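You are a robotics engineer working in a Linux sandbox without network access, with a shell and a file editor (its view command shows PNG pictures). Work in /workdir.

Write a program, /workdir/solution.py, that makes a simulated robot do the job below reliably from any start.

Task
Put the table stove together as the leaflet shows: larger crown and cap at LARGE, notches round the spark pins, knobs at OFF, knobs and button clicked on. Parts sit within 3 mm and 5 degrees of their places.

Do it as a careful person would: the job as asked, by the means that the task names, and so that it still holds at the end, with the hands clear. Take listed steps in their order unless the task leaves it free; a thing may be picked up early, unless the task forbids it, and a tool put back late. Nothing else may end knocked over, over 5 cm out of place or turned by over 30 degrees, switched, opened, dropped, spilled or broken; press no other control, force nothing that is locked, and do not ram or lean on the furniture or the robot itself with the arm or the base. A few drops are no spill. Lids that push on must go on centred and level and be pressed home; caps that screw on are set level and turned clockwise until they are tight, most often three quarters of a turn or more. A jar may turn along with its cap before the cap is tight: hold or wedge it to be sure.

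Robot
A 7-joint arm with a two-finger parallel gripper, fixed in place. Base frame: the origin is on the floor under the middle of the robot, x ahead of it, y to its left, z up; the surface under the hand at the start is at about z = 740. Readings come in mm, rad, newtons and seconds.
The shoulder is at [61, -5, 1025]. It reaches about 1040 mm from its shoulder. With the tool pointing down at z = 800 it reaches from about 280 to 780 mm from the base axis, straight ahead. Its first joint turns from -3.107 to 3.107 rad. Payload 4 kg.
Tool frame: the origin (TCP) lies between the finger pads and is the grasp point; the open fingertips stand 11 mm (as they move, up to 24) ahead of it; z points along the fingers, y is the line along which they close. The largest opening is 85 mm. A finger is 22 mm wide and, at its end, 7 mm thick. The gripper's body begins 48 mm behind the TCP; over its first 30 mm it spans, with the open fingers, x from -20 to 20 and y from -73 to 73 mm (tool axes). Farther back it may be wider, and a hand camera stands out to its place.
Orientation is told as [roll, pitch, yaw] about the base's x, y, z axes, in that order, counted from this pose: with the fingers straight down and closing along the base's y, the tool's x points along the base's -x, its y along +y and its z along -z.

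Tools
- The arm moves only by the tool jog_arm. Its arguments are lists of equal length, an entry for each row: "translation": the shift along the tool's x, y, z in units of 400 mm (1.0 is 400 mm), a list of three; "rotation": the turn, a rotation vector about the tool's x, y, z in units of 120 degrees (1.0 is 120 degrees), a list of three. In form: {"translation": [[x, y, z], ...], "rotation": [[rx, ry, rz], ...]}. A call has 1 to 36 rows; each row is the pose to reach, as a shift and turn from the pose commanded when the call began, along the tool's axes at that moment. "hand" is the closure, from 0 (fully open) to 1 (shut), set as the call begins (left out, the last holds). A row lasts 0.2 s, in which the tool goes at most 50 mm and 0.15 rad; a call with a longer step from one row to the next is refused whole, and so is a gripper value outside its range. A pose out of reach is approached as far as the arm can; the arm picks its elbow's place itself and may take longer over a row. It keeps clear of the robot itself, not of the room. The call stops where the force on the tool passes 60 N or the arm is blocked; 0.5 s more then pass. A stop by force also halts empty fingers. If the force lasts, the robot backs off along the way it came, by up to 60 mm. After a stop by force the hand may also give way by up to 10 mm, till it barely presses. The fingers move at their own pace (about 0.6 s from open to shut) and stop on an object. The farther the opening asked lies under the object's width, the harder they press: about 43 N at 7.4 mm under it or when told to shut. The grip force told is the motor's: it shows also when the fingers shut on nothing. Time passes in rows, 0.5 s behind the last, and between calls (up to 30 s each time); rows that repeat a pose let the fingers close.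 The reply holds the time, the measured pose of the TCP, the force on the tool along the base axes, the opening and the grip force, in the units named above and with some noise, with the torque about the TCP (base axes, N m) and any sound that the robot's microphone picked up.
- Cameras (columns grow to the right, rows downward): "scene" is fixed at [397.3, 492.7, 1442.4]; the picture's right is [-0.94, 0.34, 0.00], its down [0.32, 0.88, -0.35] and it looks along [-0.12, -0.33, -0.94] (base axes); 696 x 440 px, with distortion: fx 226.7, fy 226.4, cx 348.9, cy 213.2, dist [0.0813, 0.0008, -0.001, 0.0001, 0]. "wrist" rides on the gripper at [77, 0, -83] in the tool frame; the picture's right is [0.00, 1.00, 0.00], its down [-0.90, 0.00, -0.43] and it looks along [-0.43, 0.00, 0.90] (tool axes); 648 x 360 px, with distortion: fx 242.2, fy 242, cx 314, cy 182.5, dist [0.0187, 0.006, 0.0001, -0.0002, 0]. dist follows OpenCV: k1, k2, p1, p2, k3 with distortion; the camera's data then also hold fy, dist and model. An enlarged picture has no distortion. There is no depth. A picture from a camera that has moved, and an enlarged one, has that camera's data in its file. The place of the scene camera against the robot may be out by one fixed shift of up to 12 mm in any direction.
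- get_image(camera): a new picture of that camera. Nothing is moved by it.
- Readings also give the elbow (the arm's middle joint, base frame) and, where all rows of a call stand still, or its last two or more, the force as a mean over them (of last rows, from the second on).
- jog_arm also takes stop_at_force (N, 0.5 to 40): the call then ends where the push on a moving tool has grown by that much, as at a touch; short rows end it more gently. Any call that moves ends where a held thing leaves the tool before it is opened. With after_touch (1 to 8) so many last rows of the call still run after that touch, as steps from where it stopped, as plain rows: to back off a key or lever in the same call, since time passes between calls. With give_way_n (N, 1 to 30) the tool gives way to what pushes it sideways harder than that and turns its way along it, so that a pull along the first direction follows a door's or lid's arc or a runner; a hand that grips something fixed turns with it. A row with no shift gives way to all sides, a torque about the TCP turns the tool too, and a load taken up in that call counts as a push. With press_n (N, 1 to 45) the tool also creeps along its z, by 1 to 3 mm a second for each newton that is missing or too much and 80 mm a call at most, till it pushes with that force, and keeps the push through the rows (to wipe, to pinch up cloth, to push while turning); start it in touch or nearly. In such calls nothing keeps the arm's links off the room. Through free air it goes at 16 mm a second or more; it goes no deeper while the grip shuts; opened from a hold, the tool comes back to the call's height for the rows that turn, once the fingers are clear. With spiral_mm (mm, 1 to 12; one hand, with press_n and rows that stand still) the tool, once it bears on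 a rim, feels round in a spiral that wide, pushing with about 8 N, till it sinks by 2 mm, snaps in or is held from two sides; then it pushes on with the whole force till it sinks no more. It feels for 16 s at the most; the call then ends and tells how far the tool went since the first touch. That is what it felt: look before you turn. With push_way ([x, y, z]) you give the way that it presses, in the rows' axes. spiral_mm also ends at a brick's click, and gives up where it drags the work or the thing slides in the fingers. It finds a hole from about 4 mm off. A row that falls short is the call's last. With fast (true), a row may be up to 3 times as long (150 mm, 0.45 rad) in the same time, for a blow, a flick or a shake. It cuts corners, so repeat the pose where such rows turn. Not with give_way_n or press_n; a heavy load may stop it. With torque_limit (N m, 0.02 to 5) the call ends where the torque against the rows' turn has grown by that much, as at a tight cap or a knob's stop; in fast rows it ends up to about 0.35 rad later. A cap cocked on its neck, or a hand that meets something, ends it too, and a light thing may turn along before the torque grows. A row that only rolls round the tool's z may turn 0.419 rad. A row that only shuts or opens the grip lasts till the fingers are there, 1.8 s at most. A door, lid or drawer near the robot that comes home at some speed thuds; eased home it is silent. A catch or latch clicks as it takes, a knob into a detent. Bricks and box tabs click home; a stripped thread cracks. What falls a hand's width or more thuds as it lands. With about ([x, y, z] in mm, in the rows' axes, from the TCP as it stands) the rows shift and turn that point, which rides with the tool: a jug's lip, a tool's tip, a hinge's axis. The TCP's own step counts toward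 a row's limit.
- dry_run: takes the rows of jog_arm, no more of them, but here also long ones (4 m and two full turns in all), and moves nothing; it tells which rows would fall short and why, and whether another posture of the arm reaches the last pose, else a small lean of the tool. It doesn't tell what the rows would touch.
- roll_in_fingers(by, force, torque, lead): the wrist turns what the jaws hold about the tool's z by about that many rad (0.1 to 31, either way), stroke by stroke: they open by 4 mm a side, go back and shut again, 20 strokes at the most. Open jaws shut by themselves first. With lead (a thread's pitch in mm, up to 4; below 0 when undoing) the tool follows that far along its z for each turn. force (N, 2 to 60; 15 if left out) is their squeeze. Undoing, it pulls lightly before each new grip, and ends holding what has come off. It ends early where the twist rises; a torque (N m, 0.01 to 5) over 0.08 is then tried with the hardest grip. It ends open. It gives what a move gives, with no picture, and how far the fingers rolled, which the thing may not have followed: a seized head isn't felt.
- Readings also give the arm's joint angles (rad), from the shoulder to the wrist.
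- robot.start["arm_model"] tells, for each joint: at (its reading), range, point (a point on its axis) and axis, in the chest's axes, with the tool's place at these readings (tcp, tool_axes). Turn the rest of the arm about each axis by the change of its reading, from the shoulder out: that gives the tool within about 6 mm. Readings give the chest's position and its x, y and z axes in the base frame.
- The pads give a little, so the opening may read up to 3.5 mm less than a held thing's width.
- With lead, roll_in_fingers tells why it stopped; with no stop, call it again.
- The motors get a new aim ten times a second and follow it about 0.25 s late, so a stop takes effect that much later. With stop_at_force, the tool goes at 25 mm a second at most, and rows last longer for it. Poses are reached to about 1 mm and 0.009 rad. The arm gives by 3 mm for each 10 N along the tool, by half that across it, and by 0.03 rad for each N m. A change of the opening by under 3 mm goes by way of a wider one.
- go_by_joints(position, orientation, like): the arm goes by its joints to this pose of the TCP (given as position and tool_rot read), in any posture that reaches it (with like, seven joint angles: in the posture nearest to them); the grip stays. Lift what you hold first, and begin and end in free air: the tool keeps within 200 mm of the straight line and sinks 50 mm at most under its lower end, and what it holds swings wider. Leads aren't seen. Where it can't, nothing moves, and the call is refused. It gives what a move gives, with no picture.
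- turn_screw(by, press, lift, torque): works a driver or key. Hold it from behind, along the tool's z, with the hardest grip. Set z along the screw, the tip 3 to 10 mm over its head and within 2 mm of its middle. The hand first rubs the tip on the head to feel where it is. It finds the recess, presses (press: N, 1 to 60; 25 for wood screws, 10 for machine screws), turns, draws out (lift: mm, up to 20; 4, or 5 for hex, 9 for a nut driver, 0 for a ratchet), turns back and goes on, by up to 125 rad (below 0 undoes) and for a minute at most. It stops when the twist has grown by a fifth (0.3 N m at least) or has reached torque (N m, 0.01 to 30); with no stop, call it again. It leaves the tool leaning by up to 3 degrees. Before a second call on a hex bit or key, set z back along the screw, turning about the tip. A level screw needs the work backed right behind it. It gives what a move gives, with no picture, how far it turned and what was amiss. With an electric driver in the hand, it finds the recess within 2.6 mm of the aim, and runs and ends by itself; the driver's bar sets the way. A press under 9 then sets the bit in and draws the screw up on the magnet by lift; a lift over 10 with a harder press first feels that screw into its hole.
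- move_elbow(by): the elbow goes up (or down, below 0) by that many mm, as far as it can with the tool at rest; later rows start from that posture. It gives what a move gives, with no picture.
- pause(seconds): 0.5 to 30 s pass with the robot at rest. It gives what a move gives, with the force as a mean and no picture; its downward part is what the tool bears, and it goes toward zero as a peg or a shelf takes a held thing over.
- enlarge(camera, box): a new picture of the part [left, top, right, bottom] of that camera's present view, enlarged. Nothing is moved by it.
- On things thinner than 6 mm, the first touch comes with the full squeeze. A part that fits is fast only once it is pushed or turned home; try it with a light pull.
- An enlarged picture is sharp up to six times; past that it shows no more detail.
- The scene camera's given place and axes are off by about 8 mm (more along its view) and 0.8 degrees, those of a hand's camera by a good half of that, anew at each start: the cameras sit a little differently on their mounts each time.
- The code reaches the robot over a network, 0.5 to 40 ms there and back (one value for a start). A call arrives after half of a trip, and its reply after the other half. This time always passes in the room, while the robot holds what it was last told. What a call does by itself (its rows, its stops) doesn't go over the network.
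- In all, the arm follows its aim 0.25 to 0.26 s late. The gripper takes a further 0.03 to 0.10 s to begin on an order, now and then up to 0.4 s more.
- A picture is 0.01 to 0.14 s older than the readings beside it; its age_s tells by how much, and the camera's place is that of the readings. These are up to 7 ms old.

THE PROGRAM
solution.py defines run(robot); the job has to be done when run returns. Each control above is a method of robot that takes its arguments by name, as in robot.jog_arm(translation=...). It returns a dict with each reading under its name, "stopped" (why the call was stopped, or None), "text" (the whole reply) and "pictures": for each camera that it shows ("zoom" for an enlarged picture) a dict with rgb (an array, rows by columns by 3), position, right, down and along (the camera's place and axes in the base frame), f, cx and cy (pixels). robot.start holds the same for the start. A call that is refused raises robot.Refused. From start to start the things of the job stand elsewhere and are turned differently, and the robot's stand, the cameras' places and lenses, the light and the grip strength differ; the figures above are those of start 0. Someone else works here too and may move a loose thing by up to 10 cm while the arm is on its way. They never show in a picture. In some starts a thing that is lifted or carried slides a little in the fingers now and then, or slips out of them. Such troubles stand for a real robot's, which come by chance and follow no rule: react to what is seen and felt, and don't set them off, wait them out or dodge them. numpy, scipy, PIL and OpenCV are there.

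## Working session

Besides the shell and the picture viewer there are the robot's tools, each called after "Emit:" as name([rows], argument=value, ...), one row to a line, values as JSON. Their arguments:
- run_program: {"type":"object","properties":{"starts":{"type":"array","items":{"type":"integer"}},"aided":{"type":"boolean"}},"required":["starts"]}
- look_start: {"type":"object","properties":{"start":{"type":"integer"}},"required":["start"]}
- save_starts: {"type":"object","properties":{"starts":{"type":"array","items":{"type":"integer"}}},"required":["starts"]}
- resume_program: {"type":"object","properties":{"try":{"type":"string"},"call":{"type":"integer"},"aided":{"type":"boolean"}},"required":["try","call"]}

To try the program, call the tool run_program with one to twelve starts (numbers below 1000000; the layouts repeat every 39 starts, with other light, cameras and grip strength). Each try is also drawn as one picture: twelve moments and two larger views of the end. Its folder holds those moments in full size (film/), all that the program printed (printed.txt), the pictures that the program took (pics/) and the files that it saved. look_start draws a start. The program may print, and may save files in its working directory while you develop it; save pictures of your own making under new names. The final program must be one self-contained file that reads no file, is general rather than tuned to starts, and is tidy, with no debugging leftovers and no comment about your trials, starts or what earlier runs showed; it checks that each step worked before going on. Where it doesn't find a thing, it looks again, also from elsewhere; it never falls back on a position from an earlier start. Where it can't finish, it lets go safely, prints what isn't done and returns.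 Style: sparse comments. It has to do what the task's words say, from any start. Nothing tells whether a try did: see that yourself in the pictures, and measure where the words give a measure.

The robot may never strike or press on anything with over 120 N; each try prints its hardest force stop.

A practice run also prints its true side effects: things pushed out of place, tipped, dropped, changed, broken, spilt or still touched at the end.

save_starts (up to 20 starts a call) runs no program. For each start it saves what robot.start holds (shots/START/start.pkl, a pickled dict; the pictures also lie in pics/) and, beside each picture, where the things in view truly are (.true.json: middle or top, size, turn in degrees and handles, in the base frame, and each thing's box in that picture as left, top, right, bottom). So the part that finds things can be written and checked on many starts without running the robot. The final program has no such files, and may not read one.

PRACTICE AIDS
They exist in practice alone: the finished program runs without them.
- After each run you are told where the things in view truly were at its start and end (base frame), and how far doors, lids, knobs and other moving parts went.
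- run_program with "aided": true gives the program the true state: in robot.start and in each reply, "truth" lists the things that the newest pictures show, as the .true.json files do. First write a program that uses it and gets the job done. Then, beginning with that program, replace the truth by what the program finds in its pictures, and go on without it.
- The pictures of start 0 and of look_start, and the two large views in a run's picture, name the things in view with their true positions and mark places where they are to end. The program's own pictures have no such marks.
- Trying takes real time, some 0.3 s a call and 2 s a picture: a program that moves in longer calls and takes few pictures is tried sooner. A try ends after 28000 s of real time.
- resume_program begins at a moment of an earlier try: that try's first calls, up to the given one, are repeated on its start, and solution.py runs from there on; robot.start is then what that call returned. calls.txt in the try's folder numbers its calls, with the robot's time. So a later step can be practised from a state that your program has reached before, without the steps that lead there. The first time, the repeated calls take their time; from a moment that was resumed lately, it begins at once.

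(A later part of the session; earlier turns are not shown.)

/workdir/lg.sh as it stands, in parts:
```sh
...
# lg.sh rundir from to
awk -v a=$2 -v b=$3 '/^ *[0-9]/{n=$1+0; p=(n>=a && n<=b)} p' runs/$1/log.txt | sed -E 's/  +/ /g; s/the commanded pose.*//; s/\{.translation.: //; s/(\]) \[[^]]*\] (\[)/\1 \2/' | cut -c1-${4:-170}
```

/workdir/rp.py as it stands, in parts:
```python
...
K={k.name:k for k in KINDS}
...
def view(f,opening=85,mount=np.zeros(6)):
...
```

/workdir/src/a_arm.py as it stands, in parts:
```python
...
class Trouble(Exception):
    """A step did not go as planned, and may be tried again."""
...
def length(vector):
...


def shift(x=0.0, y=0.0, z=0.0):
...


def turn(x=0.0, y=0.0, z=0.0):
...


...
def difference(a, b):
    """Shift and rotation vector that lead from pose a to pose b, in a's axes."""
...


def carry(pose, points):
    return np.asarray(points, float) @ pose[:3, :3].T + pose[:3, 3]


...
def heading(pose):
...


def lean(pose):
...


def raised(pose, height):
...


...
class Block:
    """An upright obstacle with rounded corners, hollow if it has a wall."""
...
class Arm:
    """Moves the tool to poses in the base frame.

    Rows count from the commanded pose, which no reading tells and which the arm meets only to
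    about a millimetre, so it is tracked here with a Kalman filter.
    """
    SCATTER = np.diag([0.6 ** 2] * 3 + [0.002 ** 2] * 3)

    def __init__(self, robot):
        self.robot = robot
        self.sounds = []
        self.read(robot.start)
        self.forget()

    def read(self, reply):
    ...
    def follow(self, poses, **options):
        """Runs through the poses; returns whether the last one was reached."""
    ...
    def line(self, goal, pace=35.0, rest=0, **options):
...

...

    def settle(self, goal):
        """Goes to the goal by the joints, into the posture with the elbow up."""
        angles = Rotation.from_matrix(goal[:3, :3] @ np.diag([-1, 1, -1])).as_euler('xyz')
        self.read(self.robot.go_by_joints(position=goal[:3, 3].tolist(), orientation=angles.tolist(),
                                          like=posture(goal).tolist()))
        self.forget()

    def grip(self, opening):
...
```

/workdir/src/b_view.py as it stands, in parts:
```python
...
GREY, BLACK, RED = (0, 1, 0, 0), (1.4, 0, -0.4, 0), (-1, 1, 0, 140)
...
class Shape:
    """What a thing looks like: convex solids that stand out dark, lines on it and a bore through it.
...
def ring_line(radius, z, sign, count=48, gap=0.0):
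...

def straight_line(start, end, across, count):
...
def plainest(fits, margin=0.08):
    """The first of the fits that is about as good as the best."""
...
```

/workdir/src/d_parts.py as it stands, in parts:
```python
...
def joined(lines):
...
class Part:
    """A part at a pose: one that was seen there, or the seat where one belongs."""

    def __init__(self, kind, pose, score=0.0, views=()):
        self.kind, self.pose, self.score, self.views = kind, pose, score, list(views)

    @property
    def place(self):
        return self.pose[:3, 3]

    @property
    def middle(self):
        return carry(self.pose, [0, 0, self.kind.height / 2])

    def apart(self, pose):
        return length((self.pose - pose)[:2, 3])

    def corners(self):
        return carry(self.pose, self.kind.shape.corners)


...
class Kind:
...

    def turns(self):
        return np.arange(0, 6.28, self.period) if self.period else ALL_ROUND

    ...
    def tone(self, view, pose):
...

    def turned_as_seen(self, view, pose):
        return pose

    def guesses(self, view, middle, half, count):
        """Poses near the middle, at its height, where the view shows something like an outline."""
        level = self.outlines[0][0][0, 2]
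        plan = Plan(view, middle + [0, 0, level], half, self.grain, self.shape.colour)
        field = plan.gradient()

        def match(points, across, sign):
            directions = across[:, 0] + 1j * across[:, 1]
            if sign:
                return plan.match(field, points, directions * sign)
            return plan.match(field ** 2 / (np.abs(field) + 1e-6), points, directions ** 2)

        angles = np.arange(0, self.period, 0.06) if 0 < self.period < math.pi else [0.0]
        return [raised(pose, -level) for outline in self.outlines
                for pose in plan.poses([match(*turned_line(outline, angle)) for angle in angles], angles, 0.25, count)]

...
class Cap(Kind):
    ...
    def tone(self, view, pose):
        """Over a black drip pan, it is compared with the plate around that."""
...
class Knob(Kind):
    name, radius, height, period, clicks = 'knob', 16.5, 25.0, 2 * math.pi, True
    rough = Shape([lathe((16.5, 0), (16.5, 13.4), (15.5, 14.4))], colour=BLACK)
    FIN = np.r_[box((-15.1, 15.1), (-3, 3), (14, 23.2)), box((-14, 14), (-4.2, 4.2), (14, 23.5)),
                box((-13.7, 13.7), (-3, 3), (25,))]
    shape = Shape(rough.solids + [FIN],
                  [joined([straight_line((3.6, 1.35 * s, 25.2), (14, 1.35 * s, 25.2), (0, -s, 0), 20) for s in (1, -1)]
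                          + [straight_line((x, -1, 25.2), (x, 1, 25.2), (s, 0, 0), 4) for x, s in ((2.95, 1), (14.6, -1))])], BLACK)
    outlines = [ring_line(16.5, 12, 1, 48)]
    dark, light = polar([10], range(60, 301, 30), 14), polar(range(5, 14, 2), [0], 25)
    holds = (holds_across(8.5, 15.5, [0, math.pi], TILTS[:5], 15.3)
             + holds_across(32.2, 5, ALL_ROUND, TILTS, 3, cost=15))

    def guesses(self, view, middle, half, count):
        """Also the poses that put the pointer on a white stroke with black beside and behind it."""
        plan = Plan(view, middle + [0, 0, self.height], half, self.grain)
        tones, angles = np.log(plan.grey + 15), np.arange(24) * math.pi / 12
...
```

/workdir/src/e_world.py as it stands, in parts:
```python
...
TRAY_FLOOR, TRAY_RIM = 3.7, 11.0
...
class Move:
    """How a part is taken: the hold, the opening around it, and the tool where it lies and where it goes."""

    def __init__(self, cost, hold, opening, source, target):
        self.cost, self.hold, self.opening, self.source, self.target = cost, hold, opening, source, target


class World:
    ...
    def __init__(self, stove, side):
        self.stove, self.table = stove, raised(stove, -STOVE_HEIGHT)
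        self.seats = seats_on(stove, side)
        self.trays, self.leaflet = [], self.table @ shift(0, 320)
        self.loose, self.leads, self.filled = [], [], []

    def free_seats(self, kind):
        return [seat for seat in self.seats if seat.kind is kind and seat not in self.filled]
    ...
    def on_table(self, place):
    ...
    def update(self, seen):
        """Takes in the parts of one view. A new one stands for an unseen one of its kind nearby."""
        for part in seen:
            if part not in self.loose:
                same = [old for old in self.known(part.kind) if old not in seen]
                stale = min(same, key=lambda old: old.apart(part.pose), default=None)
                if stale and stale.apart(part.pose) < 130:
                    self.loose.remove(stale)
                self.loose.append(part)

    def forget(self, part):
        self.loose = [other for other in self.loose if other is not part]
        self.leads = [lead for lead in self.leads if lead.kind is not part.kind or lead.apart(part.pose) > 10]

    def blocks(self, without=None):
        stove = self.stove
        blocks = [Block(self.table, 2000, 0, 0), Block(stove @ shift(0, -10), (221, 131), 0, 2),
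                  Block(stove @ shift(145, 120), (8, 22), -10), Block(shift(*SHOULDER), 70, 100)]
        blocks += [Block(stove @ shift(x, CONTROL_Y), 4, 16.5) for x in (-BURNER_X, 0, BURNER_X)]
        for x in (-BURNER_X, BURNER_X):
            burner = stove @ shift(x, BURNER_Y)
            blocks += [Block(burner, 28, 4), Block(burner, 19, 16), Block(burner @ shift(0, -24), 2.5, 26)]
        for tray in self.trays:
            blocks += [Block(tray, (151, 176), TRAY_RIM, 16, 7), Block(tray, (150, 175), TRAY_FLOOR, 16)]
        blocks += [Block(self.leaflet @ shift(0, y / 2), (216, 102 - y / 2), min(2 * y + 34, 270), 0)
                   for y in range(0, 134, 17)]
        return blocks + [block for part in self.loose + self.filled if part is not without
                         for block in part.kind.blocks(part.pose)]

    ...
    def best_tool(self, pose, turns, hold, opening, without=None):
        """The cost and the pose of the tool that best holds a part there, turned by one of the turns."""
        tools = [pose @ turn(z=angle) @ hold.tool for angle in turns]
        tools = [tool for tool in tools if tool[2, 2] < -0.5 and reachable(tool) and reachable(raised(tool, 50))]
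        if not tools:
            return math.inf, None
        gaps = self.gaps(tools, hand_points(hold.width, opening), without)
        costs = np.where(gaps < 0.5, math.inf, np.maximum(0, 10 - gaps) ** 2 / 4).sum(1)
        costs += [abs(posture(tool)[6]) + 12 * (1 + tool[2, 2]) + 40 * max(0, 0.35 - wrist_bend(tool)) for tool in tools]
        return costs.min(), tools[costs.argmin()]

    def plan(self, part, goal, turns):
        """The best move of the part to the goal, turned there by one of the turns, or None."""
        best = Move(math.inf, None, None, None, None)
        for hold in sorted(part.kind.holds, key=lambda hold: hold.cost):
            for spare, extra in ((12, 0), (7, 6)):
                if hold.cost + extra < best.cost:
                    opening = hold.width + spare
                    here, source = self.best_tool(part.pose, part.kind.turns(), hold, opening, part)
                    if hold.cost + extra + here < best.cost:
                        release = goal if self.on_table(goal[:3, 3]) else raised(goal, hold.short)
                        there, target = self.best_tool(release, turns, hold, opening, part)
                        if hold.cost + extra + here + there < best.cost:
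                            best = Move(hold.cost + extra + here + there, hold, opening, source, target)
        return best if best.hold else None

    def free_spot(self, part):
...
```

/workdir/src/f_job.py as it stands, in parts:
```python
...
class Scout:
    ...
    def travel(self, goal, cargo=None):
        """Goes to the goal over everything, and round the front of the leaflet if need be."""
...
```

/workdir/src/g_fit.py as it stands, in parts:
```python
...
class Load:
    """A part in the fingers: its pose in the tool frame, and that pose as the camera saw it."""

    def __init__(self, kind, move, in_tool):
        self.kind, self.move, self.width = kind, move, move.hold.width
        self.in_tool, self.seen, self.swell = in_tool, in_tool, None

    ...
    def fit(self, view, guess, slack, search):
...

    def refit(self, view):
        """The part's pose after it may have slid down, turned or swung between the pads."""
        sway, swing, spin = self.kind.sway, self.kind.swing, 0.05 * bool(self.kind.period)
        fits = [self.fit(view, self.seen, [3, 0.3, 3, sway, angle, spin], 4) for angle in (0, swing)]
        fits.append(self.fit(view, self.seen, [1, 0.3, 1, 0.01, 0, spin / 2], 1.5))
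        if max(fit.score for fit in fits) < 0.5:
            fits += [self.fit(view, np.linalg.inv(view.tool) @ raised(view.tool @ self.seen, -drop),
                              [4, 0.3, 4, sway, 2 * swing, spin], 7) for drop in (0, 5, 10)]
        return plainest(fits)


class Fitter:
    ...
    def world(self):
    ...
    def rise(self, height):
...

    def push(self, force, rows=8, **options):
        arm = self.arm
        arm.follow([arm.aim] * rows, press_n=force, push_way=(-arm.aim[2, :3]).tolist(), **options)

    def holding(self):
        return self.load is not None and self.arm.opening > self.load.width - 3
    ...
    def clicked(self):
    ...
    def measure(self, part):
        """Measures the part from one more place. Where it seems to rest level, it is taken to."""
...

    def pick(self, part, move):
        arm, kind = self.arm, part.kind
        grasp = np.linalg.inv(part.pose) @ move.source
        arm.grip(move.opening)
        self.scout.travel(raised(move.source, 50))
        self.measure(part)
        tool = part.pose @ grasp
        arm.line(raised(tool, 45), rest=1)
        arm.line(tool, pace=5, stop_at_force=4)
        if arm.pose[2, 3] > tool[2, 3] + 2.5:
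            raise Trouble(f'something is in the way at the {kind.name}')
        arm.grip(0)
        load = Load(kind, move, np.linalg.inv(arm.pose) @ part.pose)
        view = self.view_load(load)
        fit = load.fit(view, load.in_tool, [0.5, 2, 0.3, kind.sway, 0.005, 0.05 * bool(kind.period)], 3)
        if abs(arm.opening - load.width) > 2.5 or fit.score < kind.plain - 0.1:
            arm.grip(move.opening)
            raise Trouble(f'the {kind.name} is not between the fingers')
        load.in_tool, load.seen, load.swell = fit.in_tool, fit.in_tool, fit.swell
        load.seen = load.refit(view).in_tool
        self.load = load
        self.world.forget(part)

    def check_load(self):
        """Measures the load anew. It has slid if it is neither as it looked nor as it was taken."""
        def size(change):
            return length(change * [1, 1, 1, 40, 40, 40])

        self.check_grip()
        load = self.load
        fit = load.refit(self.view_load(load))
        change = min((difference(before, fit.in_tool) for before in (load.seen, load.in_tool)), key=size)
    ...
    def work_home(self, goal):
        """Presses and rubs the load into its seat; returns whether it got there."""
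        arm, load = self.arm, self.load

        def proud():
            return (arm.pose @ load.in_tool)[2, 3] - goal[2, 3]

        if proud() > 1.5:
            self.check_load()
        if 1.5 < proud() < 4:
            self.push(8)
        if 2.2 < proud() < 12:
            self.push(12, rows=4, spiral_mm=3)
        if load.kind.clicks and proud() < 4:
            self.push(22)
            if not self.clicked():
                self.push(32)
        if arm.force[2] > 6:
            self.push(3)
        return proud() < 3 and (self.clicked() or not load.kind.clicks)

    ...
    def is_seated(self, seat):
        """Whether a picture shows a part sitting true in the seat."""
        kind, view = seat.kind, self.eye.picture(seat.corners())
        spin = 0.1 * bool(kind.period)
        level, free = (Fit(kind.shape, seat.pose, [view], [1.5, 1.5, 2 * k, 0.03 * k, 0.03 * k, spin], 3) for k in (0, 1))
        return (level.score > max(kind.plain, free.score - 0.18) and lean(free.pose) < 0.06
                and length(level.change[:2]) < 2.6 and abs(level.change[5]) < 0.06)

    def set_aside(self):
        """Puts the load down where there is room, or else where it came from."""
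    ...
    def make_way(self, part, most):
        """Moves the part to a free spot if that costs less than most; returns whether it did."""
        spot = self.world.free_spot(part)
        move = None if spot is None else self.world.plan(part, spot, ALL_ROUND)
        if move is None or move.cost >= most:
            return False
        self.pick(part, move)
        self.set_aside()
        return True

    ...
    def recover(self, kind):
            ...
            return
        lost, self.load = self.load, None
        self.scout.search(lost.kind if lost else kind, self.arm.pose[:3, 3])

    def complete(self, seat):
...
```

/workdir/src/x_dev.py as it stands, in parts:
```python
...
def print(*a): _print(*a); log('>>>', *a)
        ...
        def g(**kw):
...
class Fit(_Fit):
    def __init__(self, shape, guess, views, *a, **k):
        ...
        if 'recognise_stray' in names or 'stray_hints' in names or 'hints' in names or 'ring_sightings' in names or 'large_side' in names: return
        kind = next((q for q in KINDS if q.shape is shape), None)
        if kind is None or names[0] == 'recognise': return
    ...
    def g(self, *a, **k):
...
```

```bash
cd /workdir; cp -r src old/src_024; python3 - <<'E'
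import re
def sub(f,a,b,n=1):
    s=open(f).read(); assert s.count(a)>=1,(f,a); assert n!=1 or s.count(a)==1,(f,a,s.count(a)); open(f,'w').write(s.replace(a,b))
A,D,W,J,G=('src/'+x for x in('a_arm.py','d_parts.py','e_world.py','f_job.py','g_fit.py'))
sub(A,'''def carry(pose, points):''','''def size(change):
    """How far a shift and turn moves the rim of a part."""
    return length(change * [1, 1, 1, 40, 40, 40])


def carry(pose, points):''')
sub(A,'''    def settle(self, goal):''','''    def press(self, force, rows=8, **options):
        self.follow([self.aim] * rows, press_n=force, push_way=(-self.aim[2, :3]).tolist(), **options)

    def ease_off(self):
        """Takes back most of a push: as far as the arm has given way to it, so that nothing is lifted."""
        if self.force[2] > 6:
            self.line(self.aim @ shift(*0.85 * self.GIVE * (self.force @ self.aim[:3, :3])), rest=1)
            self.forget()

    def settle(self, goal):''')
sub(A,'''    SCATTER = np.diag''','''    GIVE = np.array([0.15, 0.15, 0.3])      # mm for each newton along the tool's axes
    SCATTER = np.diag''')
# kinds
sub(D,'''    def turns(self):
        return np.arange''','''    @property
    def face(self):
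        """What shows best of it in its seat."""
        return self.shape

    def turns(self):
        return np.arange''')
sub(D,'''    def turned_as_seen(self, view, pose):
        """Upside down''','''    @property
    def face(self):
        return Shape(lines=[ring_line(self.radius - 1, self.height, 0, 72)])

    def turned_as_seen(self, view, pose):
        """Upside down''')
sub(D,'''    shape = Shape(rough.solids + [FIN],
                  [joined([straight_line((3.6, 1.35 * s, 25.2), (14, 1.35 * s, 25.2), (0, -s, 0), 20) for s in (1, -1)]
                          + [straight_line((x, -1, 25.2), (x, 1, 25.2), (s, 0, 0), 4) for x, s in ((2.95, 1), (14.6, -1))])], BLACK)
''','''    POINTER = joined([straight_line((3.6, 1.35 * s, 25.2), (14, 1.35 * s, 25.2), (0, -s, 0), 20) for s in (1, -1)]
                     + [straight_line((x, -1, 25.2), (x, 1, 25.2), (s, 0, 0), 4) for x, s in ((2.95, 1), (14.6, -1))])
    shape, face = Shape(rough.solids + [FIN], [POINTER], BLACK), Shape(lines=[POINTER])
''')
# world
sub(W,'''    """How a part is taken: the hold, the opening around it, and the tool where it lies and where it goes."""

    def __init__(self, cost, hold, opening, source, target):
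        self.cost, self.hold, self.opening, self.source, self.target = cost, hold, opening, source, target
''','''    """A part's way to a goal, where it may be turned by one of the turns.

    Planning fills in the hold, the opening around it, and the tool where the part lies and where it goes.
    """

    def __init__(self, part, goal, turns):
        self.part, self.goal, self.turns = part, goal, turns
        self.cost, self.hold, self.opening, self.source, self.target = math.inf, None, None, None, None
''')
sub(W,'''        self.loose, self.leads, self.filled = [], [], []
''','''        self.loose, self.leads, self.filled = [], [], []
        self.perches, self.snags = [], []       # where bezels were kept; tool poses at which a finger met something
''')
sub(W,'''                self.loose.append(part)

    def forget''','''                self.loose.append(part)
                if part.kind.perch and abs(part.place[2] - self.table[2, 3] - TRAY_FLOOR - part.kind.perch) < 3:
                    self.perches.append(shift(*part.place) @ turn(z=heading(self.stove)))

    def forget''')
sub(W,'''        blocks += [Block(self.leaflet @''','''        blocks += [Block(perch, (11, 19), 0, 0) for perch in self.perches]
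        blocks += [Block(self.leaflet @''')
sub(W,'''        return costs.min(), tools[costs.argmin()]

    def plan(self, part, goal, turns):
        """The best move of the part to the goal, turned there by one of the turns, or None."""
        best = Move(math.inf, None, None, None, None)
        for hold in sorted(part.kind.holds, key=lambda hold: hold.cost):
            for spare, extra in ((12, 0), (7, 6)):
                if hold.cost + extra < best.cost:
                    opening = hold.width + spare
                    here, source = self.best_tool(part.pose, part.kind.turns(), hold, opening, part)
                    if hold.cost + extra + here < best.cost:
                        release = goal if self.on_table(goal[:3, 3]) else raised(goal, hold.short)
                        there, target = self.best_tool(release, turns, hold, opening, part)
                        if hold.cost + extra + here + there < best.cost:
                            best = Move(hold.cost + extra + here + there, hold, opening, source, target)
        return best if best.hold else None
''','''        for snag in self.snags:
            costs += [30 * (length((tool - snag)[:3, 3]) < 20 and abs(tool[:3, 1] @ snag[:3, 1]) > 0.8) for tool in tools]
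        return costs.min(), tools[costs.argmin()]

    def plan(self, part, goal, turns):
        """The best move of the part to the goal, or None."""
        move = Move(part, goal, turns)
        for hold in sorted(part.kind.holds, key=lambda hold: hold.cost):
            for spare, extra in ((12, 0), (7, 6)):
                cost, opening = hold.cost + extra, hold.width + spare
                if cost < move.cost:
                    here, source = self.best_tool(part.pose, part.kind.turns(), hold, opening, part)
                    if cost + here < move.cost:
                        release = goal if self.on_table(goal[:3, 3]) else raised(goal, hold.short)
                        there, target = self.best_tool(release, turns, hold, opening, part)
                        if cost + here + there < move.cost:
                            move.cost, move.hold, move.opening = cost + here + there, hold, opening
                            move.source, move.target = source, target
        return move if move.hold else None
''')
# fitter
sub(G,'''    def __init__(self, kind, move, in_tool):
        self.kind, self.move, self.width = kind, move, move.hold.width''','''    def __init__(self, move, in_tool):
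        self.move, self.kind, self.width = move, move.part.kind, move.hold.width''')
sub(G,'''    def refit(self, view):
        """The part's pose after it may have slid down, turned or swung between the pads."""''','''    def refit(self, view, lifted=True):
        """The part's pose after it may have slid down, turned or swung between the pads."""''')
sub(G,'''        if max(fit.score for fit in fits) < 0.5:
            fits += [self.fit(view, np.linalg.inv(view.tool) @ raised(view.tool @ self.seen, -drop),
                              [4, 0.3, 4, sway, 2 * swing, spin], 7) for drop in (0, 5, 10)]
        return plainest(fits)''','''        if lifted and max(fit.score for fit in fits) < 0.5:
            fits += [self.fit(view, np.linalg.inv(view.tool) @ raised(view.tool @ self.seen, -drop),
                              [4, 0.3, 4, sway, 2 * swing, spin], 7) for drop in (0, 5, 10)]
        return plainest([fit for fit in fits if fit.sight >= 0.6 * fits[2].sight])''')
sub(G,'''    def push(self, force, rows=8, **options):
        arm = self.arm
        arm.follow([arm.aim] * rows, press_n=force, push_way=(-arm.aim[2, :3]).tolist(), **options)

''','')
sub(G,'''    def pick(self, part, move):
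        arm, kind = self.arm, part.kind
        grasp = np.linalg.inv(part.pose) @ move.source
        arm.grip(move.opening)
        self.scout.travel(raised(move.source, 50))
        self.measure(part)
        tool = part.pose @ grasp
        arm.line(raised(tool, 45), rest=1)
        arm.line(tool, pace=5, stop_at_force=4)
        if arm.pose[2, 3] > tool[2, 3] + 2.5:
            raise Trouble(f'something is in the way at the {kind.name}')
        arm.grip(0)
        load = Load(kind, move, np.linalg.inv(arm.pose) @ part.pose)
''','''    def approach(self, move):
        """Goes over the part and returns the move, planned anew if the part lies otherwise than it seemed."""
        part = move.part
        for _ in range(3):
            seemed = part.pose
            self.arm.grip(move.opening)
            self.scout.travel(raised(move.source, 50))
            self.measure(part)
            if size(difference(seemed, part.pose)) < 4.5:
                move.source = part.pose @ np.linalg.inv(seemed) @ move.source
                return move
            move = self.world.plan(part, move.goal, move.turns)
            if move is None:
                break
        raise Trouble(f'the {part.kind.name} does not lie as it seemed')

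    def pick(self, move):
        move = self.approach(move)
        arm, part, kind = self.arm, move.part, move.part.kind
        arm.line(raised(move.source, 45), rest=1)
        arm.line(move.source, pace=5, stop_at_force=4)
        if arm.pose[2, 3] > move.source[2, 3] + 2.5:
            self.world.snags.append(move.source)
            raise Trouble(f'something is in the way at the {kind.name}')
        arm.grip(0)
        load = Load(move, np.linalg.inv(arm.pose) @ part.pose)
''')
sub(G,"load.seen = load.refit(view).in_tool","load.seen = load.refit(view, lifted=False).in_tool")
sub(G,'''        def size(change):
            return length(change * [1, 1, 1, 40, 40, 40])

''','')
sub(G,'''            self.push(8)
        if 2.2 < proud() < 12:
            self.push(12, rows=4, spiral_mm=3)
        if load.kind.clicks and proud() < 4:
            self.push(22)
            if not self.clicked():
                self.push(32)
        if arm.force[2] > 6:
            self.push(3)
''','''            arm.press(8)
        if 2.2 < proud() < 12:
            arm.press(12, rows=4, spiral_mm=3)
        if load.kind.clicks and proud() < 4:
            for force in (14, 22, 32):
                arm.press(force)
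                if self.clicked():
                    break
        arm.ease_off()
''')
sub(G,'''        spin = 0.1 * bool(kind.period)
        level, free = (Fit(kind.shape, seat.pose, [view], [1.5, 1.5, 2 * k, 0.03 * k, 0.03 * k, spin], 3) for k in (0, 1))
        return (level.score > max(kind.plain, free.score - 0.18) and lean(free.pose) < 0.06
                and length(level.change[:2]) < 2.6 and abs(level.change[5]) < 0.06)
''','''        fit = Fit(kind.face, seat.pose, [view], [1.5, 1.5, 0, 0, 0, 0.1 * bool(kind.period)], 3)
        return (fit.score > kind.plain and kind.tone(view, fit.pose) >= 0.8 * kind.contrast
                and length(fit.change[:2]) < 2.8 and abs(fit.change[5]) < 0.06)
''')
sub(G,'''        self.pick(part, move)
        self.set_aside()''','''        self.pick(move)
        self.set_aside()''')
sub(G,'''        self.pick(part, move)
        goal = move.target @ np.linalg.inv(move.hold.tool)
''','''        self.pick(move)
        goal = self.load.move.target @ np.linalg.inv(self.load.move.hold.tool)
''')
sub(G,'''        lost, self.load = self.load, None
''','''        lost, self.load = self.load, None
        self.rise(20)
''')
E
sed -i "s/kind = next((q for q in KINDS if q.shape is shape), None)/kind = next((q for q in KINDS if q.shape is shape), None) or (sys._getframe(1).f_locals.get('kind') if names[0] == 'is_seated' else None)/" src/x_dev.py
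./build.sh src/x_dev.py
cat > t36.py <<'E'
from rp import *
import pickle,sys,collections
out=pickle.load(open('v/seats.pkl','rb'))
R=collections.defaultdict(list)
for o in out:
    k=K[o['name']]
    if 'cap' not in k.name: continue
    v=view(o['f'],o['op'],o['mount']); r=k.radius
    level=Fit(k.face,o['seat'],[v],[1.5,1.5,0,0,0,0],3)
    R[k.name,o['insp']].append([level.score,length(level.change[:2])])
for k,a in sorted(R.items()):
    a=np.array(a); print(k,len(a),'min',a.min(0).round(2),'max',a.max(0).round(2),'mean',a.mean(0).round(2))
E
python3 t36.py
```

```text
1696 solution.py
('large cap', False) 17 min [0.28 0.26] max [0.88 2.03] mean [0.65 1.15]
('large cap', True) 14 min [0.61 0.58] max [1.   1.57] mean [0.81 1.16]
('small cap', False) 17 min [0.36 0.24] max [0.98 2.09] mean [0.66 1.12]
('small cap', True) 14 min [0.4  0.23] max [1.   1.71] mean [0.72 1.11]
```

```bash
cd /workdir; python3 - <<'E'
def sub(f,a,b,n=1):
    s=open(f).read(); assert s.count(a)>=1,(f,a); assert n!=1 or s.count(a)==1,(f,a,s.count(a)); open(f,'w').write(s.replace(a,b))
A,D,W,J,G=('src/'+x for x in('a_arm.py','d_parts.py','e_world.py','f_job.py','g_fit.py'))
sub(D,'''    @property
    def face(self):
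        """What shows best of it in its seat."""
        return self.shape
''','''    def faces(self):
        """What shows best of it in its seat."""
        return [self.shape]
''')
sub(D,'''    @property
    def face(self):
        return Shape(lines=[ring_line(self.radius - 1, self.height, 0, 72)])
''','''    def faces(self):
        return [Shape(lines=[ring_line(self.radius - 1, self.height, 0, 72)]), self.shape]
''')
sub(D,'''    shape, face = Shape(rough.solids + [FIN], [POINTER], BLACK), Shape(lines=[POINTER])
''','''    shape = Shape(rough.solids + [FIN], [POINTER], BLACK)
''')
sub(D,'''    def guesses(self, view, middle, half, count):
        """Also the poses''','''    def faces(self):
        return [Shape(lines=[self.POINTER])]

    def guesses(self, view, middle, half, count):
        """Also the poses''')
sub(G,'''        fit = Fit(kind.face, seat.pose, [view], [1.5, 1.5, 0, 0, 0, 0.1 * bool(kind.period)], 3)
        return (fit.score > kind.plain and kind.tone(view, fit.pose) >= 0.8 * kind.contrast
                and length(fit.change[:2]) < 2.8 and abs(fit.change[5]) < 0.06)
''','''        fits = (Fit(face, seat.pose, [view], [1.5, 1.5, 0, 0, 0, 0.1 * bool(kind.period)], 3) for face in kind.faces())
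        return any(fit.score > kind.plain and kind.tone(view, fit.pose) >= 0.8 * kind.contrast
                   and length(fit.change[:2]) < 2.8 and abs(fit.change[5]) < 0.06 for fit in fits)
''')
sub(W,'Block(perch, (11, 19), 0, 0)','Block(perch, (12, 20), 0, 0)')
sub('src/x_dev.py',"(sys._getframe(1).f_locals.get('kind') if names[0] == 'is_seated' else None)","(next((g.f_locals['kind'] for g in (sys._getframe(j) for j in (1, 2, 3)) if g.f_code.co_name == 'is_seated'), None) if 'is_seated' in names else None)")
E
./build.sh src/x_dev.py
```

```text
1697 solution.py
```

Emit:
run_program(starts=[46,60,50,64,65,66], aided=true)

```text
start 46: the program ran to its end; ended at 422 s after 303 calls; force stops 0; side effects: none; picture: runs/025_start46/film.png
truly, at the start (base frame, mm): table stove middle [475.0, 35.0, 780.0], turned -89.0 degrees; drip pan middle [364.0, 464.0, 751.0], turned -45.0 degrees; large notched crown middle [608.0, 337.0, 754.0], turned 135.0 degrees; large flame cap middle [493.0, 327.0, 750.0], turned -90.0 degrees; square pan support middle [541.0, 477.0, 767.0], turned -90.0 degrees; knob bezel middle [405.0, 320.0, 753.0], turned -90.0 degrees; drip pan middle [361.0, -424.0, 751.0], turned 108.0 degrees; small notched crown middle [585.0, -267.0, 754.0], turned -145.0 degrees; small flame cap middle [493.0, -267.0, 750.0], turned -90.0 degrees; square pan support middle [541.0, -417.0, 767.0], turned -90.0 degrees; knob bezel middle [405.0, -260.0, 753.0], turned -90.0 degrees; pointer knob middle [288.0, 150.0, 752.0], turned 75.0 degrees; pointer knob middle [284.0, -113.0, 752.0], turned -151.0 degrees; spark button middle [304.0, -311.0, 751.0], turned 41.0 degrees; stove leaflet middle [754.0, 43.0, 873.0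], turned -92.0 degrees
truly, at the end (base frame, mm): table stove middle [475.0, 35.0, 780.0], turned -89.0 degrees; drip pan middle [494.0, 145.0, 802.0], turned -55.0 degrees; large notched crown middle [495.0, 146.0, 813.0], turned -180.0 degrees; large flame cap middle [495.0, 146.0, 825.0], turned -69.0 degrees; square pan support middle [494.0, 145.0, 818.0], turned -89.0 degrees; knob bezel middle [367.0, 144.0, 797.0], turned -69.0 degrees; drip pan middle [497.0, -75.0, 802.0], turned 131.0 degrees; small notched crown middle [497.0, -74.0, 813.0], turned -179.0 degrees; small flame cap middle [498.0, -74.0, 825.0], turned -97.0 degrees; square pan support middle [497.0, -74.0, 818.0], turned -89.0 degrees; knob bezel middle [370.0, -76.0, 797.0], turned -99.0 degrees; pointer knob middle [367.0, 144.0, 813.0], turned -90.0 degrees; pointer knob middle [369.0, -76.0, 813.0], turned -89.0 degrees; spark button middle [368.0, 34.0, 805.0], turned 54.0 degrees; stove leaflet middle [754.0, 43.0, 873.0], turned -92.0 degrees
The stove is put together.

start 60: the program ran to its end; ended at 420 s after 293 calls; force stops 0; side effects: none; picture: runs/025_start60/film.png
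truly, at the start (base frame, mm): table stove middle [460.0, 130.0, 780.0], turned -90.0 degrees; drip pan middle [361.0, 529.0, 751.0], turned -21.0 degrees; large notched crown middle [733.0, 439.0, 750.0], turned 59.0 degrees; large flame cap middle [574.0, 434.0, 750.0], turned 104.0 degrees; square pan support middle [541.0, 577.0, 767.0], turned -90.0 degrees; knob bezel middle [405.0, 420.0, 753.0], turned -90.0 degrees; drip pan middle [352.0, -333.0, 751.0], turned -90.0 degrees; small notched crown middle [658.0, -131.0, 750.0], turned 87.0 degrees; small flame cap middle [473.0, -137.0, 750.0], turned -169.0 degrees; square pan support middle [548.0, -301.0, 767.0], turned 84.0 degrees; knob bezel middle [397.0, -153.0, 753.0], turned -90.0 degrees; pointer knob middle [337.0, 420.0, 756.0], turned -120.0 degrees; pointer knob middle [301.0, -159.0, 756.0], turned 112.0 degrees; spark button middle [375.0, -208.0, 751.0], turned 47.0 degrees; small burner tray middle [456.0, -258.0, 745.0], turned -90.0 degrees
truly, at the end (base frame, mm): table stove middle [460.0, 130.0, 780.0], turned -90.0 degrees; drip pan middle [479.0, 240.0, 802.0], turned -22.0 degrees; large notched crown middle [480.0, 240.0, 813.0], turned 180.0 degrees; large flame cap middle [479.0, 239.0, 825.0], turned 133.0 degrees; square pan support middle [480.0, 240.0, 818.0], turned -90.0 degrees; knob bezel middle [352.0, 240.0, 797.0], turned -50.0 degrees; drip pan middle [479.0, 21.0, 802.0], turned -51.0 degrees; small notched crown middle [479.0, 20.0, 813.0], turned 180.0 degrees; small flame cap middle [480.0, 21.0, 825.0], turned -168.0 degrees; square pan support middle [481.0, 21.0, 818.0], turned 0.0 degrees; knob bezel middle [353.0, 21.0, 797.0], turned -90.0 degrees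; pointer knob middle [353.0, 240.0, 813.0], turned -90.0 degrees; pointer knob middle [353.0, 20.0, 813.0], turned -91.0 degrees; spark button middle [353.0, 130.0, 805.0], turned 68.0 degrees; stove leaflet middle [773.0, 140.0, 873.0], turned -91.0 degrees
The stove is put together.

start 50: the program ran to its end; ended at 539 s after 352 calls; force stops 0; side effects: none; picture: runs/025_start50/film.png
truly, at the start (base frame, mm): table stove middle [449.0, -68.0, 780.0], turned -93.0 degrees; drip pan middle [361.0, 400.0, 751.0], turned -90.0 degrees; large notched crown middle [657.0, 217.0, 751.0], turned -56.0 degrees; large flame cap middle [493.0, 227.0, 750.0], turned -90.0 degrees; square pan support middle [541.0, 377.0, 767.0], turned -90.0 degrees; knob bezel middle [405.0, 220.0, 753.0], turned -90.0 degrees; drip pan middle [361.0, -540.0, 751.0], turned -90.0 degrees; small notched crown middle [664.0, -338.0, 751.0], turned 69.0 degrees; small flame cap middle [493.0, -367.0, 750.0], turned -90.0 degrees; square pan support middle [541.0, -517.0, 767.0], turned -90.0 degrees; knob bezel middle [405.0, -360.0, 753.0], turned -90.0 degrees; pointer knob middle [354.0, 296.0, 756.0], turned 86.0 degrees; pointer knob middle [311.0, -338.0, 756.0], turned -40.0 degrees; spark button middle [425.0, -454.0, 751.0], turned 59.0 degrees; large burner tray middle [465.0, 325.0, 745.0], turned -90.0 degrees; stove leaflet middle [806.0, -76.0, 873.0], turned -91.0 degrees
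truly, at the end (base frame, mm): table stove middle [449.0, -68.0, 780.0], turned -93.0 degrees; drip pan middle [474.0, 42.0, 802.0], turned -113.0 degrees; large notched crown middle [474.0, 41.0, 813.0], turned 177.0 degrees; large flame cap middle [473.0, 42.0, 825.0], turned -80.0 degrees; square pan support middle [475.0, 40.0, 818.0], turned -93.0 degrees; knob bezel middle [347.0, 48.0, 797.0], turned -83.0 degrees; drip pan middle [462.0, -179.0, 802.0], turned -138.0 degrees; small notched crown middle [464.0, -178.0, 813.0], turned 177.0 degrees; small flame cap middle [464.0, -178.0, 825.0], turned -114.0 degrees; square pan support middle [464.0, -178.0, 818.0], turned -93.0 degrees; knob bezel middle [336.0, -172.0, 797.0], turned -122.0 degrees; pointer knob middle [347.0, 47.0, 813.0], turned -93.0 degrees; pointer knob middle [336.0, -172.0, 813.0], turned -93.0 degrees; spark button middle [342.0, -63.0, 805.0], turned 47.0 degrees; stove leaflet middle [806.0, -76.0, 873.0], turned -91.0 degrees
Trying again: the drip pan has moved.
Trying again: the knob bezel does not go home.
The stove is put together.

start 64: the program ran to its end; ended at 428 s after 299 calls; force stops 0; side effects: none; picture: runs/025_start64/film.png
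truly, at the start (base frame, mm): table stove middle [413.0, -24.0, 780.0], turned -92.0 degrees; drip pan middle [319.0, 444.0, 751.0], turned -89.0 degrees; large notched crown middle [546.0, 251.0, 754.0], turned -4.0 degrees; large flame cap middle [453.0, 260.0, 750.0], turned -129.0 degrees; square pan support middle [500.0, 424.0, 767.0], turned -89.0 degrees; knob bezel middle [367.0, 265.0, 753.0], turned -89.0 degrees; drip pan middle [311.0, -490.0, 751.0], turned -90.0 degrees; small notched crown middle [576.0, -296.0, 754.0], turned -2.0 degrees; small flame cap middle [419.0, -319.0, 750.0], turned 176.0 degrees; square pan support middle [503.0, -523.0, 766.0], turned -83.0 degrees; knob bezel middle [355.0, -310.0, 753.0], turned -90.0 degrees; pointer knob middle [278.0, 269.0, 756.0], turned -62.0 degrees; pointer knob middle [316.0, -370.0, 756.0], turned 147.0 degrees; spark button middle [256.0, -400.0, 751.0], turned 23.0 degrees; stove leaflet middle [733.0, -71.0, 873.0], turned -93.0 degrees
truly, at the end (base frame, mm): table stove middle [413.0, -24.0, 780.0], turned -92.0 degrees; drip pan middle [437.0, 85.0, 802.0], turned -113.0 degrees; large notched crown middle [437.0, 85.0, 813.0], turned 178.0 degrees; large flame cap middle [438.0, 85.0, 825.0], turned -124.0 degrees; square pan support middle [437.0, 85.0, 818.0], turned -92.0 degrees; knob bezel middle [311.0, 90.0, 797.0], turned -56.0 degrees; drip pan middle [429.0, -135.0, 802.0], turned -76.0 degrees; small notched crown middle [429.0, -135.0, 813.0], turned 178.0 degrees; small flame cap middle [429.0, -136.0, 825.0], turned 155.0 degrees; square pan support middle [428.0, -135.0, 818.0], turned -92.0 degrees; knob bezel middle [302.0, -130.0, 797.0], turned -122.0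 degrees; pointer knob middle [310.0, 90.0, 813.0], turned -92.0 degrees; pointer knob middle [302.0, -130.0, 813.0], turned -92.0 degrees; spark button middle [306.0, -20.0, 805.0], turned 16.0 degrees; stove leaflet middle [733.0, -71.0, 873.0], turned -93.0 degrees
The stove is put together.

start 65: the program ran to its end; ended at 425 s after 314 calls; force stops 0; side effects: none; picture: runs/025_start65/film.png
truly, at the start (base frame, mm): table stove middle [402.0, 370.0, 780.0], turned -45.0 degrees; drip pan middle [60.0, 609.0, 751.0], turned 41.0 degrees; large notched crown middle [368.0, 762.0, 750.0], turned 59.0 degrees; large flame cap middle [244.0, 636.0, 750.0], turned 156.0 degrees; square pan support middle [151.0, 755.0, 767.0], turned -45.0 degrees; knob bezel middle [166.0, 548.0, 753.0], turned -45.0 degrees; drip pan middle [672.0, -21.0, 751.0], turned -45.0 degrees; small notched crown middle [751.0, 347.0, 750.0], turned -20.0 degrees; small flame cap middle [681.0, 260.0, 750.0], turned -64.0 degrees; square pan support middle [783.0, 123.0, 767.0], turned -45.0 degrees; knob bezel middle [576.0, 138.0, 753.0], turned -45.0 degrees; pointer knob middle [103.0, 496.0, 756.0], turned 8.0 degrees; pointer knob middle [509.0, 75.0, 756.0], turned -106.0 degrees; spark button middle [620.0, 101.0, 751.0], turned 46.0 degrees; stove leaflet middle [609.0, 621.0, 873.0], turned -42.0 degrees
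truly, at the end (base frame, mm): table stove middle [402.0, 370.0, 780.0], turned -45.0 degrees; drip pan middle [339.0, 463.0, 802.0], turned 74.0 degrees; large notched crown middle [339.0, 463.0, 813.0], turned -135.0 degrees; large flame cap middle [340.0, 464.0, 825.0], turned -148.0 degrees; square pan support middle [339.0, 462.0, 818.0], turned -45.0 degrees; knob bezel middle [248.0, 373.0, 797.0], turned 18.0 degrees; drip pan middle [494.0, 305.0, 802.0], turned -30.0 degrees; small notched crown middle [494.0, 305.0, 813.0], turned -136.0 degrees; small flame cap middle [495.0, 305.0, 825.0], turned -31.0 degrees; square pan support middle [493.0, 307.0, 818.0], turned -45.0 degrees; knob bezel middle [403.0, 217.0, 797.0], turned -11.0 degrees; pointer knob middle [248.0, 374.0, 813.0], turned -46.0 degrees; pointer knob middle [403.0, 217.0, 813.0], turned -45.0 degrees; spark button middle [325.0, 295.0, 805.0], turned 95.0 degrees; stove leaflet middle [609.0, 621.0, 873.0], turned -42.0 degrees
Trying again: the drip pan has moved.
The stove is put together.

start 66: the program ran to its end; ended at 428 s after 311 calls; force stops 0; side effects: none; picture: runs/025_start66/film.png
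truly, at the start (base frame, mm): table stove middle [397.0, 438.0, 780.0], turned -45.0 degrees; drip pan middle [-21.0, 667.0, 751.0], turned -98.0 degrees; large notched crown middle [285.0, 734.0, 754.0], turned 95.0 degrees; large flame cap middle [188.0, 651.0, 750.0], turned -45.0 degrees; square pan support middle [116.0, 791.0, 767.0], turned -45.0 degrees; knob bezel middle [131.0, 583.0, 753.0], turned -45.0 degrees; drip pan middle [637.0, 15.0, 751.0], turned -45.0 degrees; small notched crown middle [651.0, 298.0, 754.0], turned -70.0 degrees; small flame cap middle [608.0, 231.0, 750.0], turned -45.0 degrees; square pan support middle [748.0, 158.0, 767.0], turned -45.0 degrees; knob bezel middle [541.0, 173.0, 753.0], turned -45.0 degrees; pointer knob middle [93.0, 448.0, 752.0], turned -93.0 degrees; pointer knob middle [331.0, 209.0, 752.0], turned -146.0 degrees; spark button middle [458.0, 52.0, 747.0], turned -146.0 degrees; large burner tray middle [99.0, 700.0, 745.0], turned -45.0 degrees
truly, at the end (base frame, mm): table stove middle [397.0, 438.0, 780.0], turned -45.0 degrees; drip pan middle [333.0, 530.0, 802.0], turned -13.0 degrees; large notched crown middle [333.0, 531.0, 813.0], turned -135.0 degrees; large flame cap middle [332.0, 532.0, 825.0], turned 20.0 degrees; square pan support middle [333.0, 530.0, 818.0], turned -45.0 degrees; knob bezel middle [243.0, 441.0, 797.0], turned 21.0 degrees; drip pan middle [489.0, 375.0, 802.0], turned 19.0 degrees; small notched crown middle [488.0, 375.0, 813.0], turned -134.0 degrees; small flame cap middle [487.0, 376.0, 825.0], turned 0.0 degrees; square pan support middle [488.0, 375.0, 818.0], turned -45.0 degrees; knob bezel middle [398.0, 285.0, 797.0], turned -1.0 degrees; pointer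 knob middle [243.0, 440.0, 813.0], turned -45.0 degrees; pointer knob middle [399.0, 285.0, 813.0], turned -45.0 degrees; spark button middle [321.0, 363.0, 805.0], turned -91.0 degrees; stove leaflet middle [579.0, 644.0, 873.0], turned -44.0 degrees
The stove is put together.
```

```bash
cd /workdir; f() { sed -E 's/  +/ /g; s/the commanded pose.*//; s/\{.translation.: //; s/(\]) \[[^]]*\] (\[)/\1 \2/' | cut -c1-190; }; grep -h -B4 -E "^home (spark|knob [TF])" runs/025_start{46,60,64}/log.txt | grep -v "<" | f | head -60; echo; grep -n "does not go home" runs/025_start50/log.txt
```

```text
slide knob [ 0. -0. 0. -0. -0. 0.] 9.1
 237 jog 4, 'press_n': 12, 'spiral_mm': 3} [362.4 143.9 841.1] [0.9 0.5 0.7] 9.1 37.6 snap stopped in row 4: it sank and bears again, or is held from t the tool went since the first touch: [
 238 jog 8, 'press_n': 14} [362.4 143.9 841. ] [-3.3 -2.9 16. ] 9.1 37.7 
 239 jog 2} [362.4 143.9 841. ] [-1.2 -0.9 5.8] 9.1 37.9 
home knob True [-0.5 -0.9 0.9 -0.1 -0.1 -0.2] ['snap']
--
slide knob [-0. -0. 0. -0. 0. 0.] 8.7
 262 jog 4, 'press_n': 12, 'spiral_mm': 3} [369.3 -76. 840.4] [-0.9 0.1 0.5] 8.7 38.0 snap stopped in row 4: it sank and bears again, or is held from t the tool went since the first touch: [
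 263 jog 8, 'press_n': 14} [369.3 -76.1 840.4] [-3.2 -0.2 16.7] 8.7 38.3 
 264 jog 2} [369.3 -76.1 840.4] [-0.2 0.1 6. ] 8.7 37.5 
home knob True [-1.3 -0.1 0.7 -0.1 0.2 -0. ] ['snap']
--
slide spark button [-3.5 -0.7 -2.2 0. -0. 0. ] 18.0
 283 jog 8, 'press_n': 8} [380.3 38.3 826. ] [0.7 0.7 7.7] 18.0 37.0 snap 
 284 jog 8, 'press_n': 14} [380.3 38.3 825.9] [-0.3 1.2 10.9] 18.0 38.0 
 285 jog 2} [380.3 38.3 825.9] [-1.2 1.8 6.1] 18.0 37.9 
home spark button True [-1.3 -0.1 0.6 0.2 -0.2 0.1] ['snap']
--
slide knob [ 0. -0. 0. -0. 0. -0.] 8.8
 233 jog 4, 'press_n': 12, 'spiral_mm': 3} [352.1 240.2 840.5] [ 0.6 -1.1 0.8] 8.8 23.0 snap stopped in row 4: it sank and bears again, or is held from t the tool went since the first touch:
 234 jog 8, 'press_n': 14} [352.1 240.2 840.5] [-1.9 -2.3 12.2] 8.8 23.0 
 235 jog 2} [352.1 240.2 840.5] [-0.1 -0.9 5.5] 8.8 23.1 
home knob True [ 1.2 -0.6 0.3 0. -0. -0.1] ['snap']
--
 254 jog 11, 'stop_at_force': 6} [353.3 20.4 840.1] [ 2.6 -0.7 0.6] 8.9 23.0 snap stopped in row 11: the force on the tool changed by as much 
down knob [ 1.2 -0.7 0.4 -0. -0.1 -0.2] True [ 2.6 -0.7 0.6]
 255 jog 8, 'press_n': 14} [353.2 20.4 840.1] [ 1.1 -0.1 11.3] 8.9 22.6 
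 256 jog 2} [353.2 20.4 840.1] [ 1.9 -0.3 2.8] 8.9 22.7 
home knob True [ 1.1 -0.7 0.4 -0. -0.1 -0.2] ['snap']
--
 273 jog 11, 'stop_at_force': 6} [352.1 130.7 826.4] [-0.7 -0.1 0.3] 18.0 23.5 stopped in row 11: the force on the tool changed by as much 
down spark button [ 0.5 -0.5 1. 0. -0. 0.1] True [-0.7 -0.1 0.3]
 274 jog 8, 'press_n': 14} [352.2 130.4 825.1] [-0.8 -2.5 13.1] 18.0 22.8 snap 
 275 jog 2} [352.2 130.4 825. ] [ 0.9 -2. 5. ] 18.0 23.1 
home spark button True [ 0.6 -0.9 -0.4 -0.1 -0.2 -0. ] ['snap']
--
 235 jog 11, 'stop_at_force': 6} [309.8 89.8 840.1] [0.9 0.2 0.5] 8.7 35.1 snap stopped in row 11: the force on the tool changed by as much 
down knob [-0.7 1.1 0.8 -0. 0.3 0. ] True [0.9 0.2 0.5]
 236 jog 8, 'press_n': 14} [309.8 89.7 840.1] [-0.2 0.8 15. ] 8.7 34.8 
 237 jog 2} [309.8 89.7 840.1] [1. 2.2 2.4] 8.7 35.1 
home knob True [-0.6 1.1 0.8 0.1 0.2 0. ] ['snap']
--
slide knob [ 0. -0. -0. 0. 0. 0.] 8.9
 258 jog 4, 'press_n': 12, 'spiral_mm': 3} [ 302.3 -129.9 840.6] [-1.5 0.6 0.4] 8.9 35.0 snap stopped in row 4: it sank and bears again, or is held from t the tool went since the first touch
 259 jog 8, 'press_n': 14} [ 302.3 -129.9 840.6] [-3.4 1.2 14.6] 8.9 34.9 
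 260 jog 2} [ 302.3 -129.9 840.6] [-1.1 0.8 2.6] 8.9 34.6 
home knob True [-0.8 1.4 0.5 0.2 -0.1 0. ] ['snap']
--
slide spark button [-0. 0. -0. 0. -0. -0.] 17.6
 279 jog 4, 'press_n': 12, 'spiral_mm': 3} [310.8 -20.2 826.2] [-1.2 0.6 2.4] 17.6 35.2 snap stopped in row 4: it sank and bears again, or is held from t the tool went since the first touch:
 280 jog 8, 'press_n': 14} [310.7 -20.2 826. ] [-2.8 0.4 10.6] 17.6 34.7 
 281 jog 2} [310.6 -20.2 825.9] [-0.2 -0.9 3.5] 17.6 35.0 
home spark button True [-1. 1.3 0.1 0.2 0.3 0. ] ['snap']

330:>>> Trying again: the knob bezel does not go home.
```

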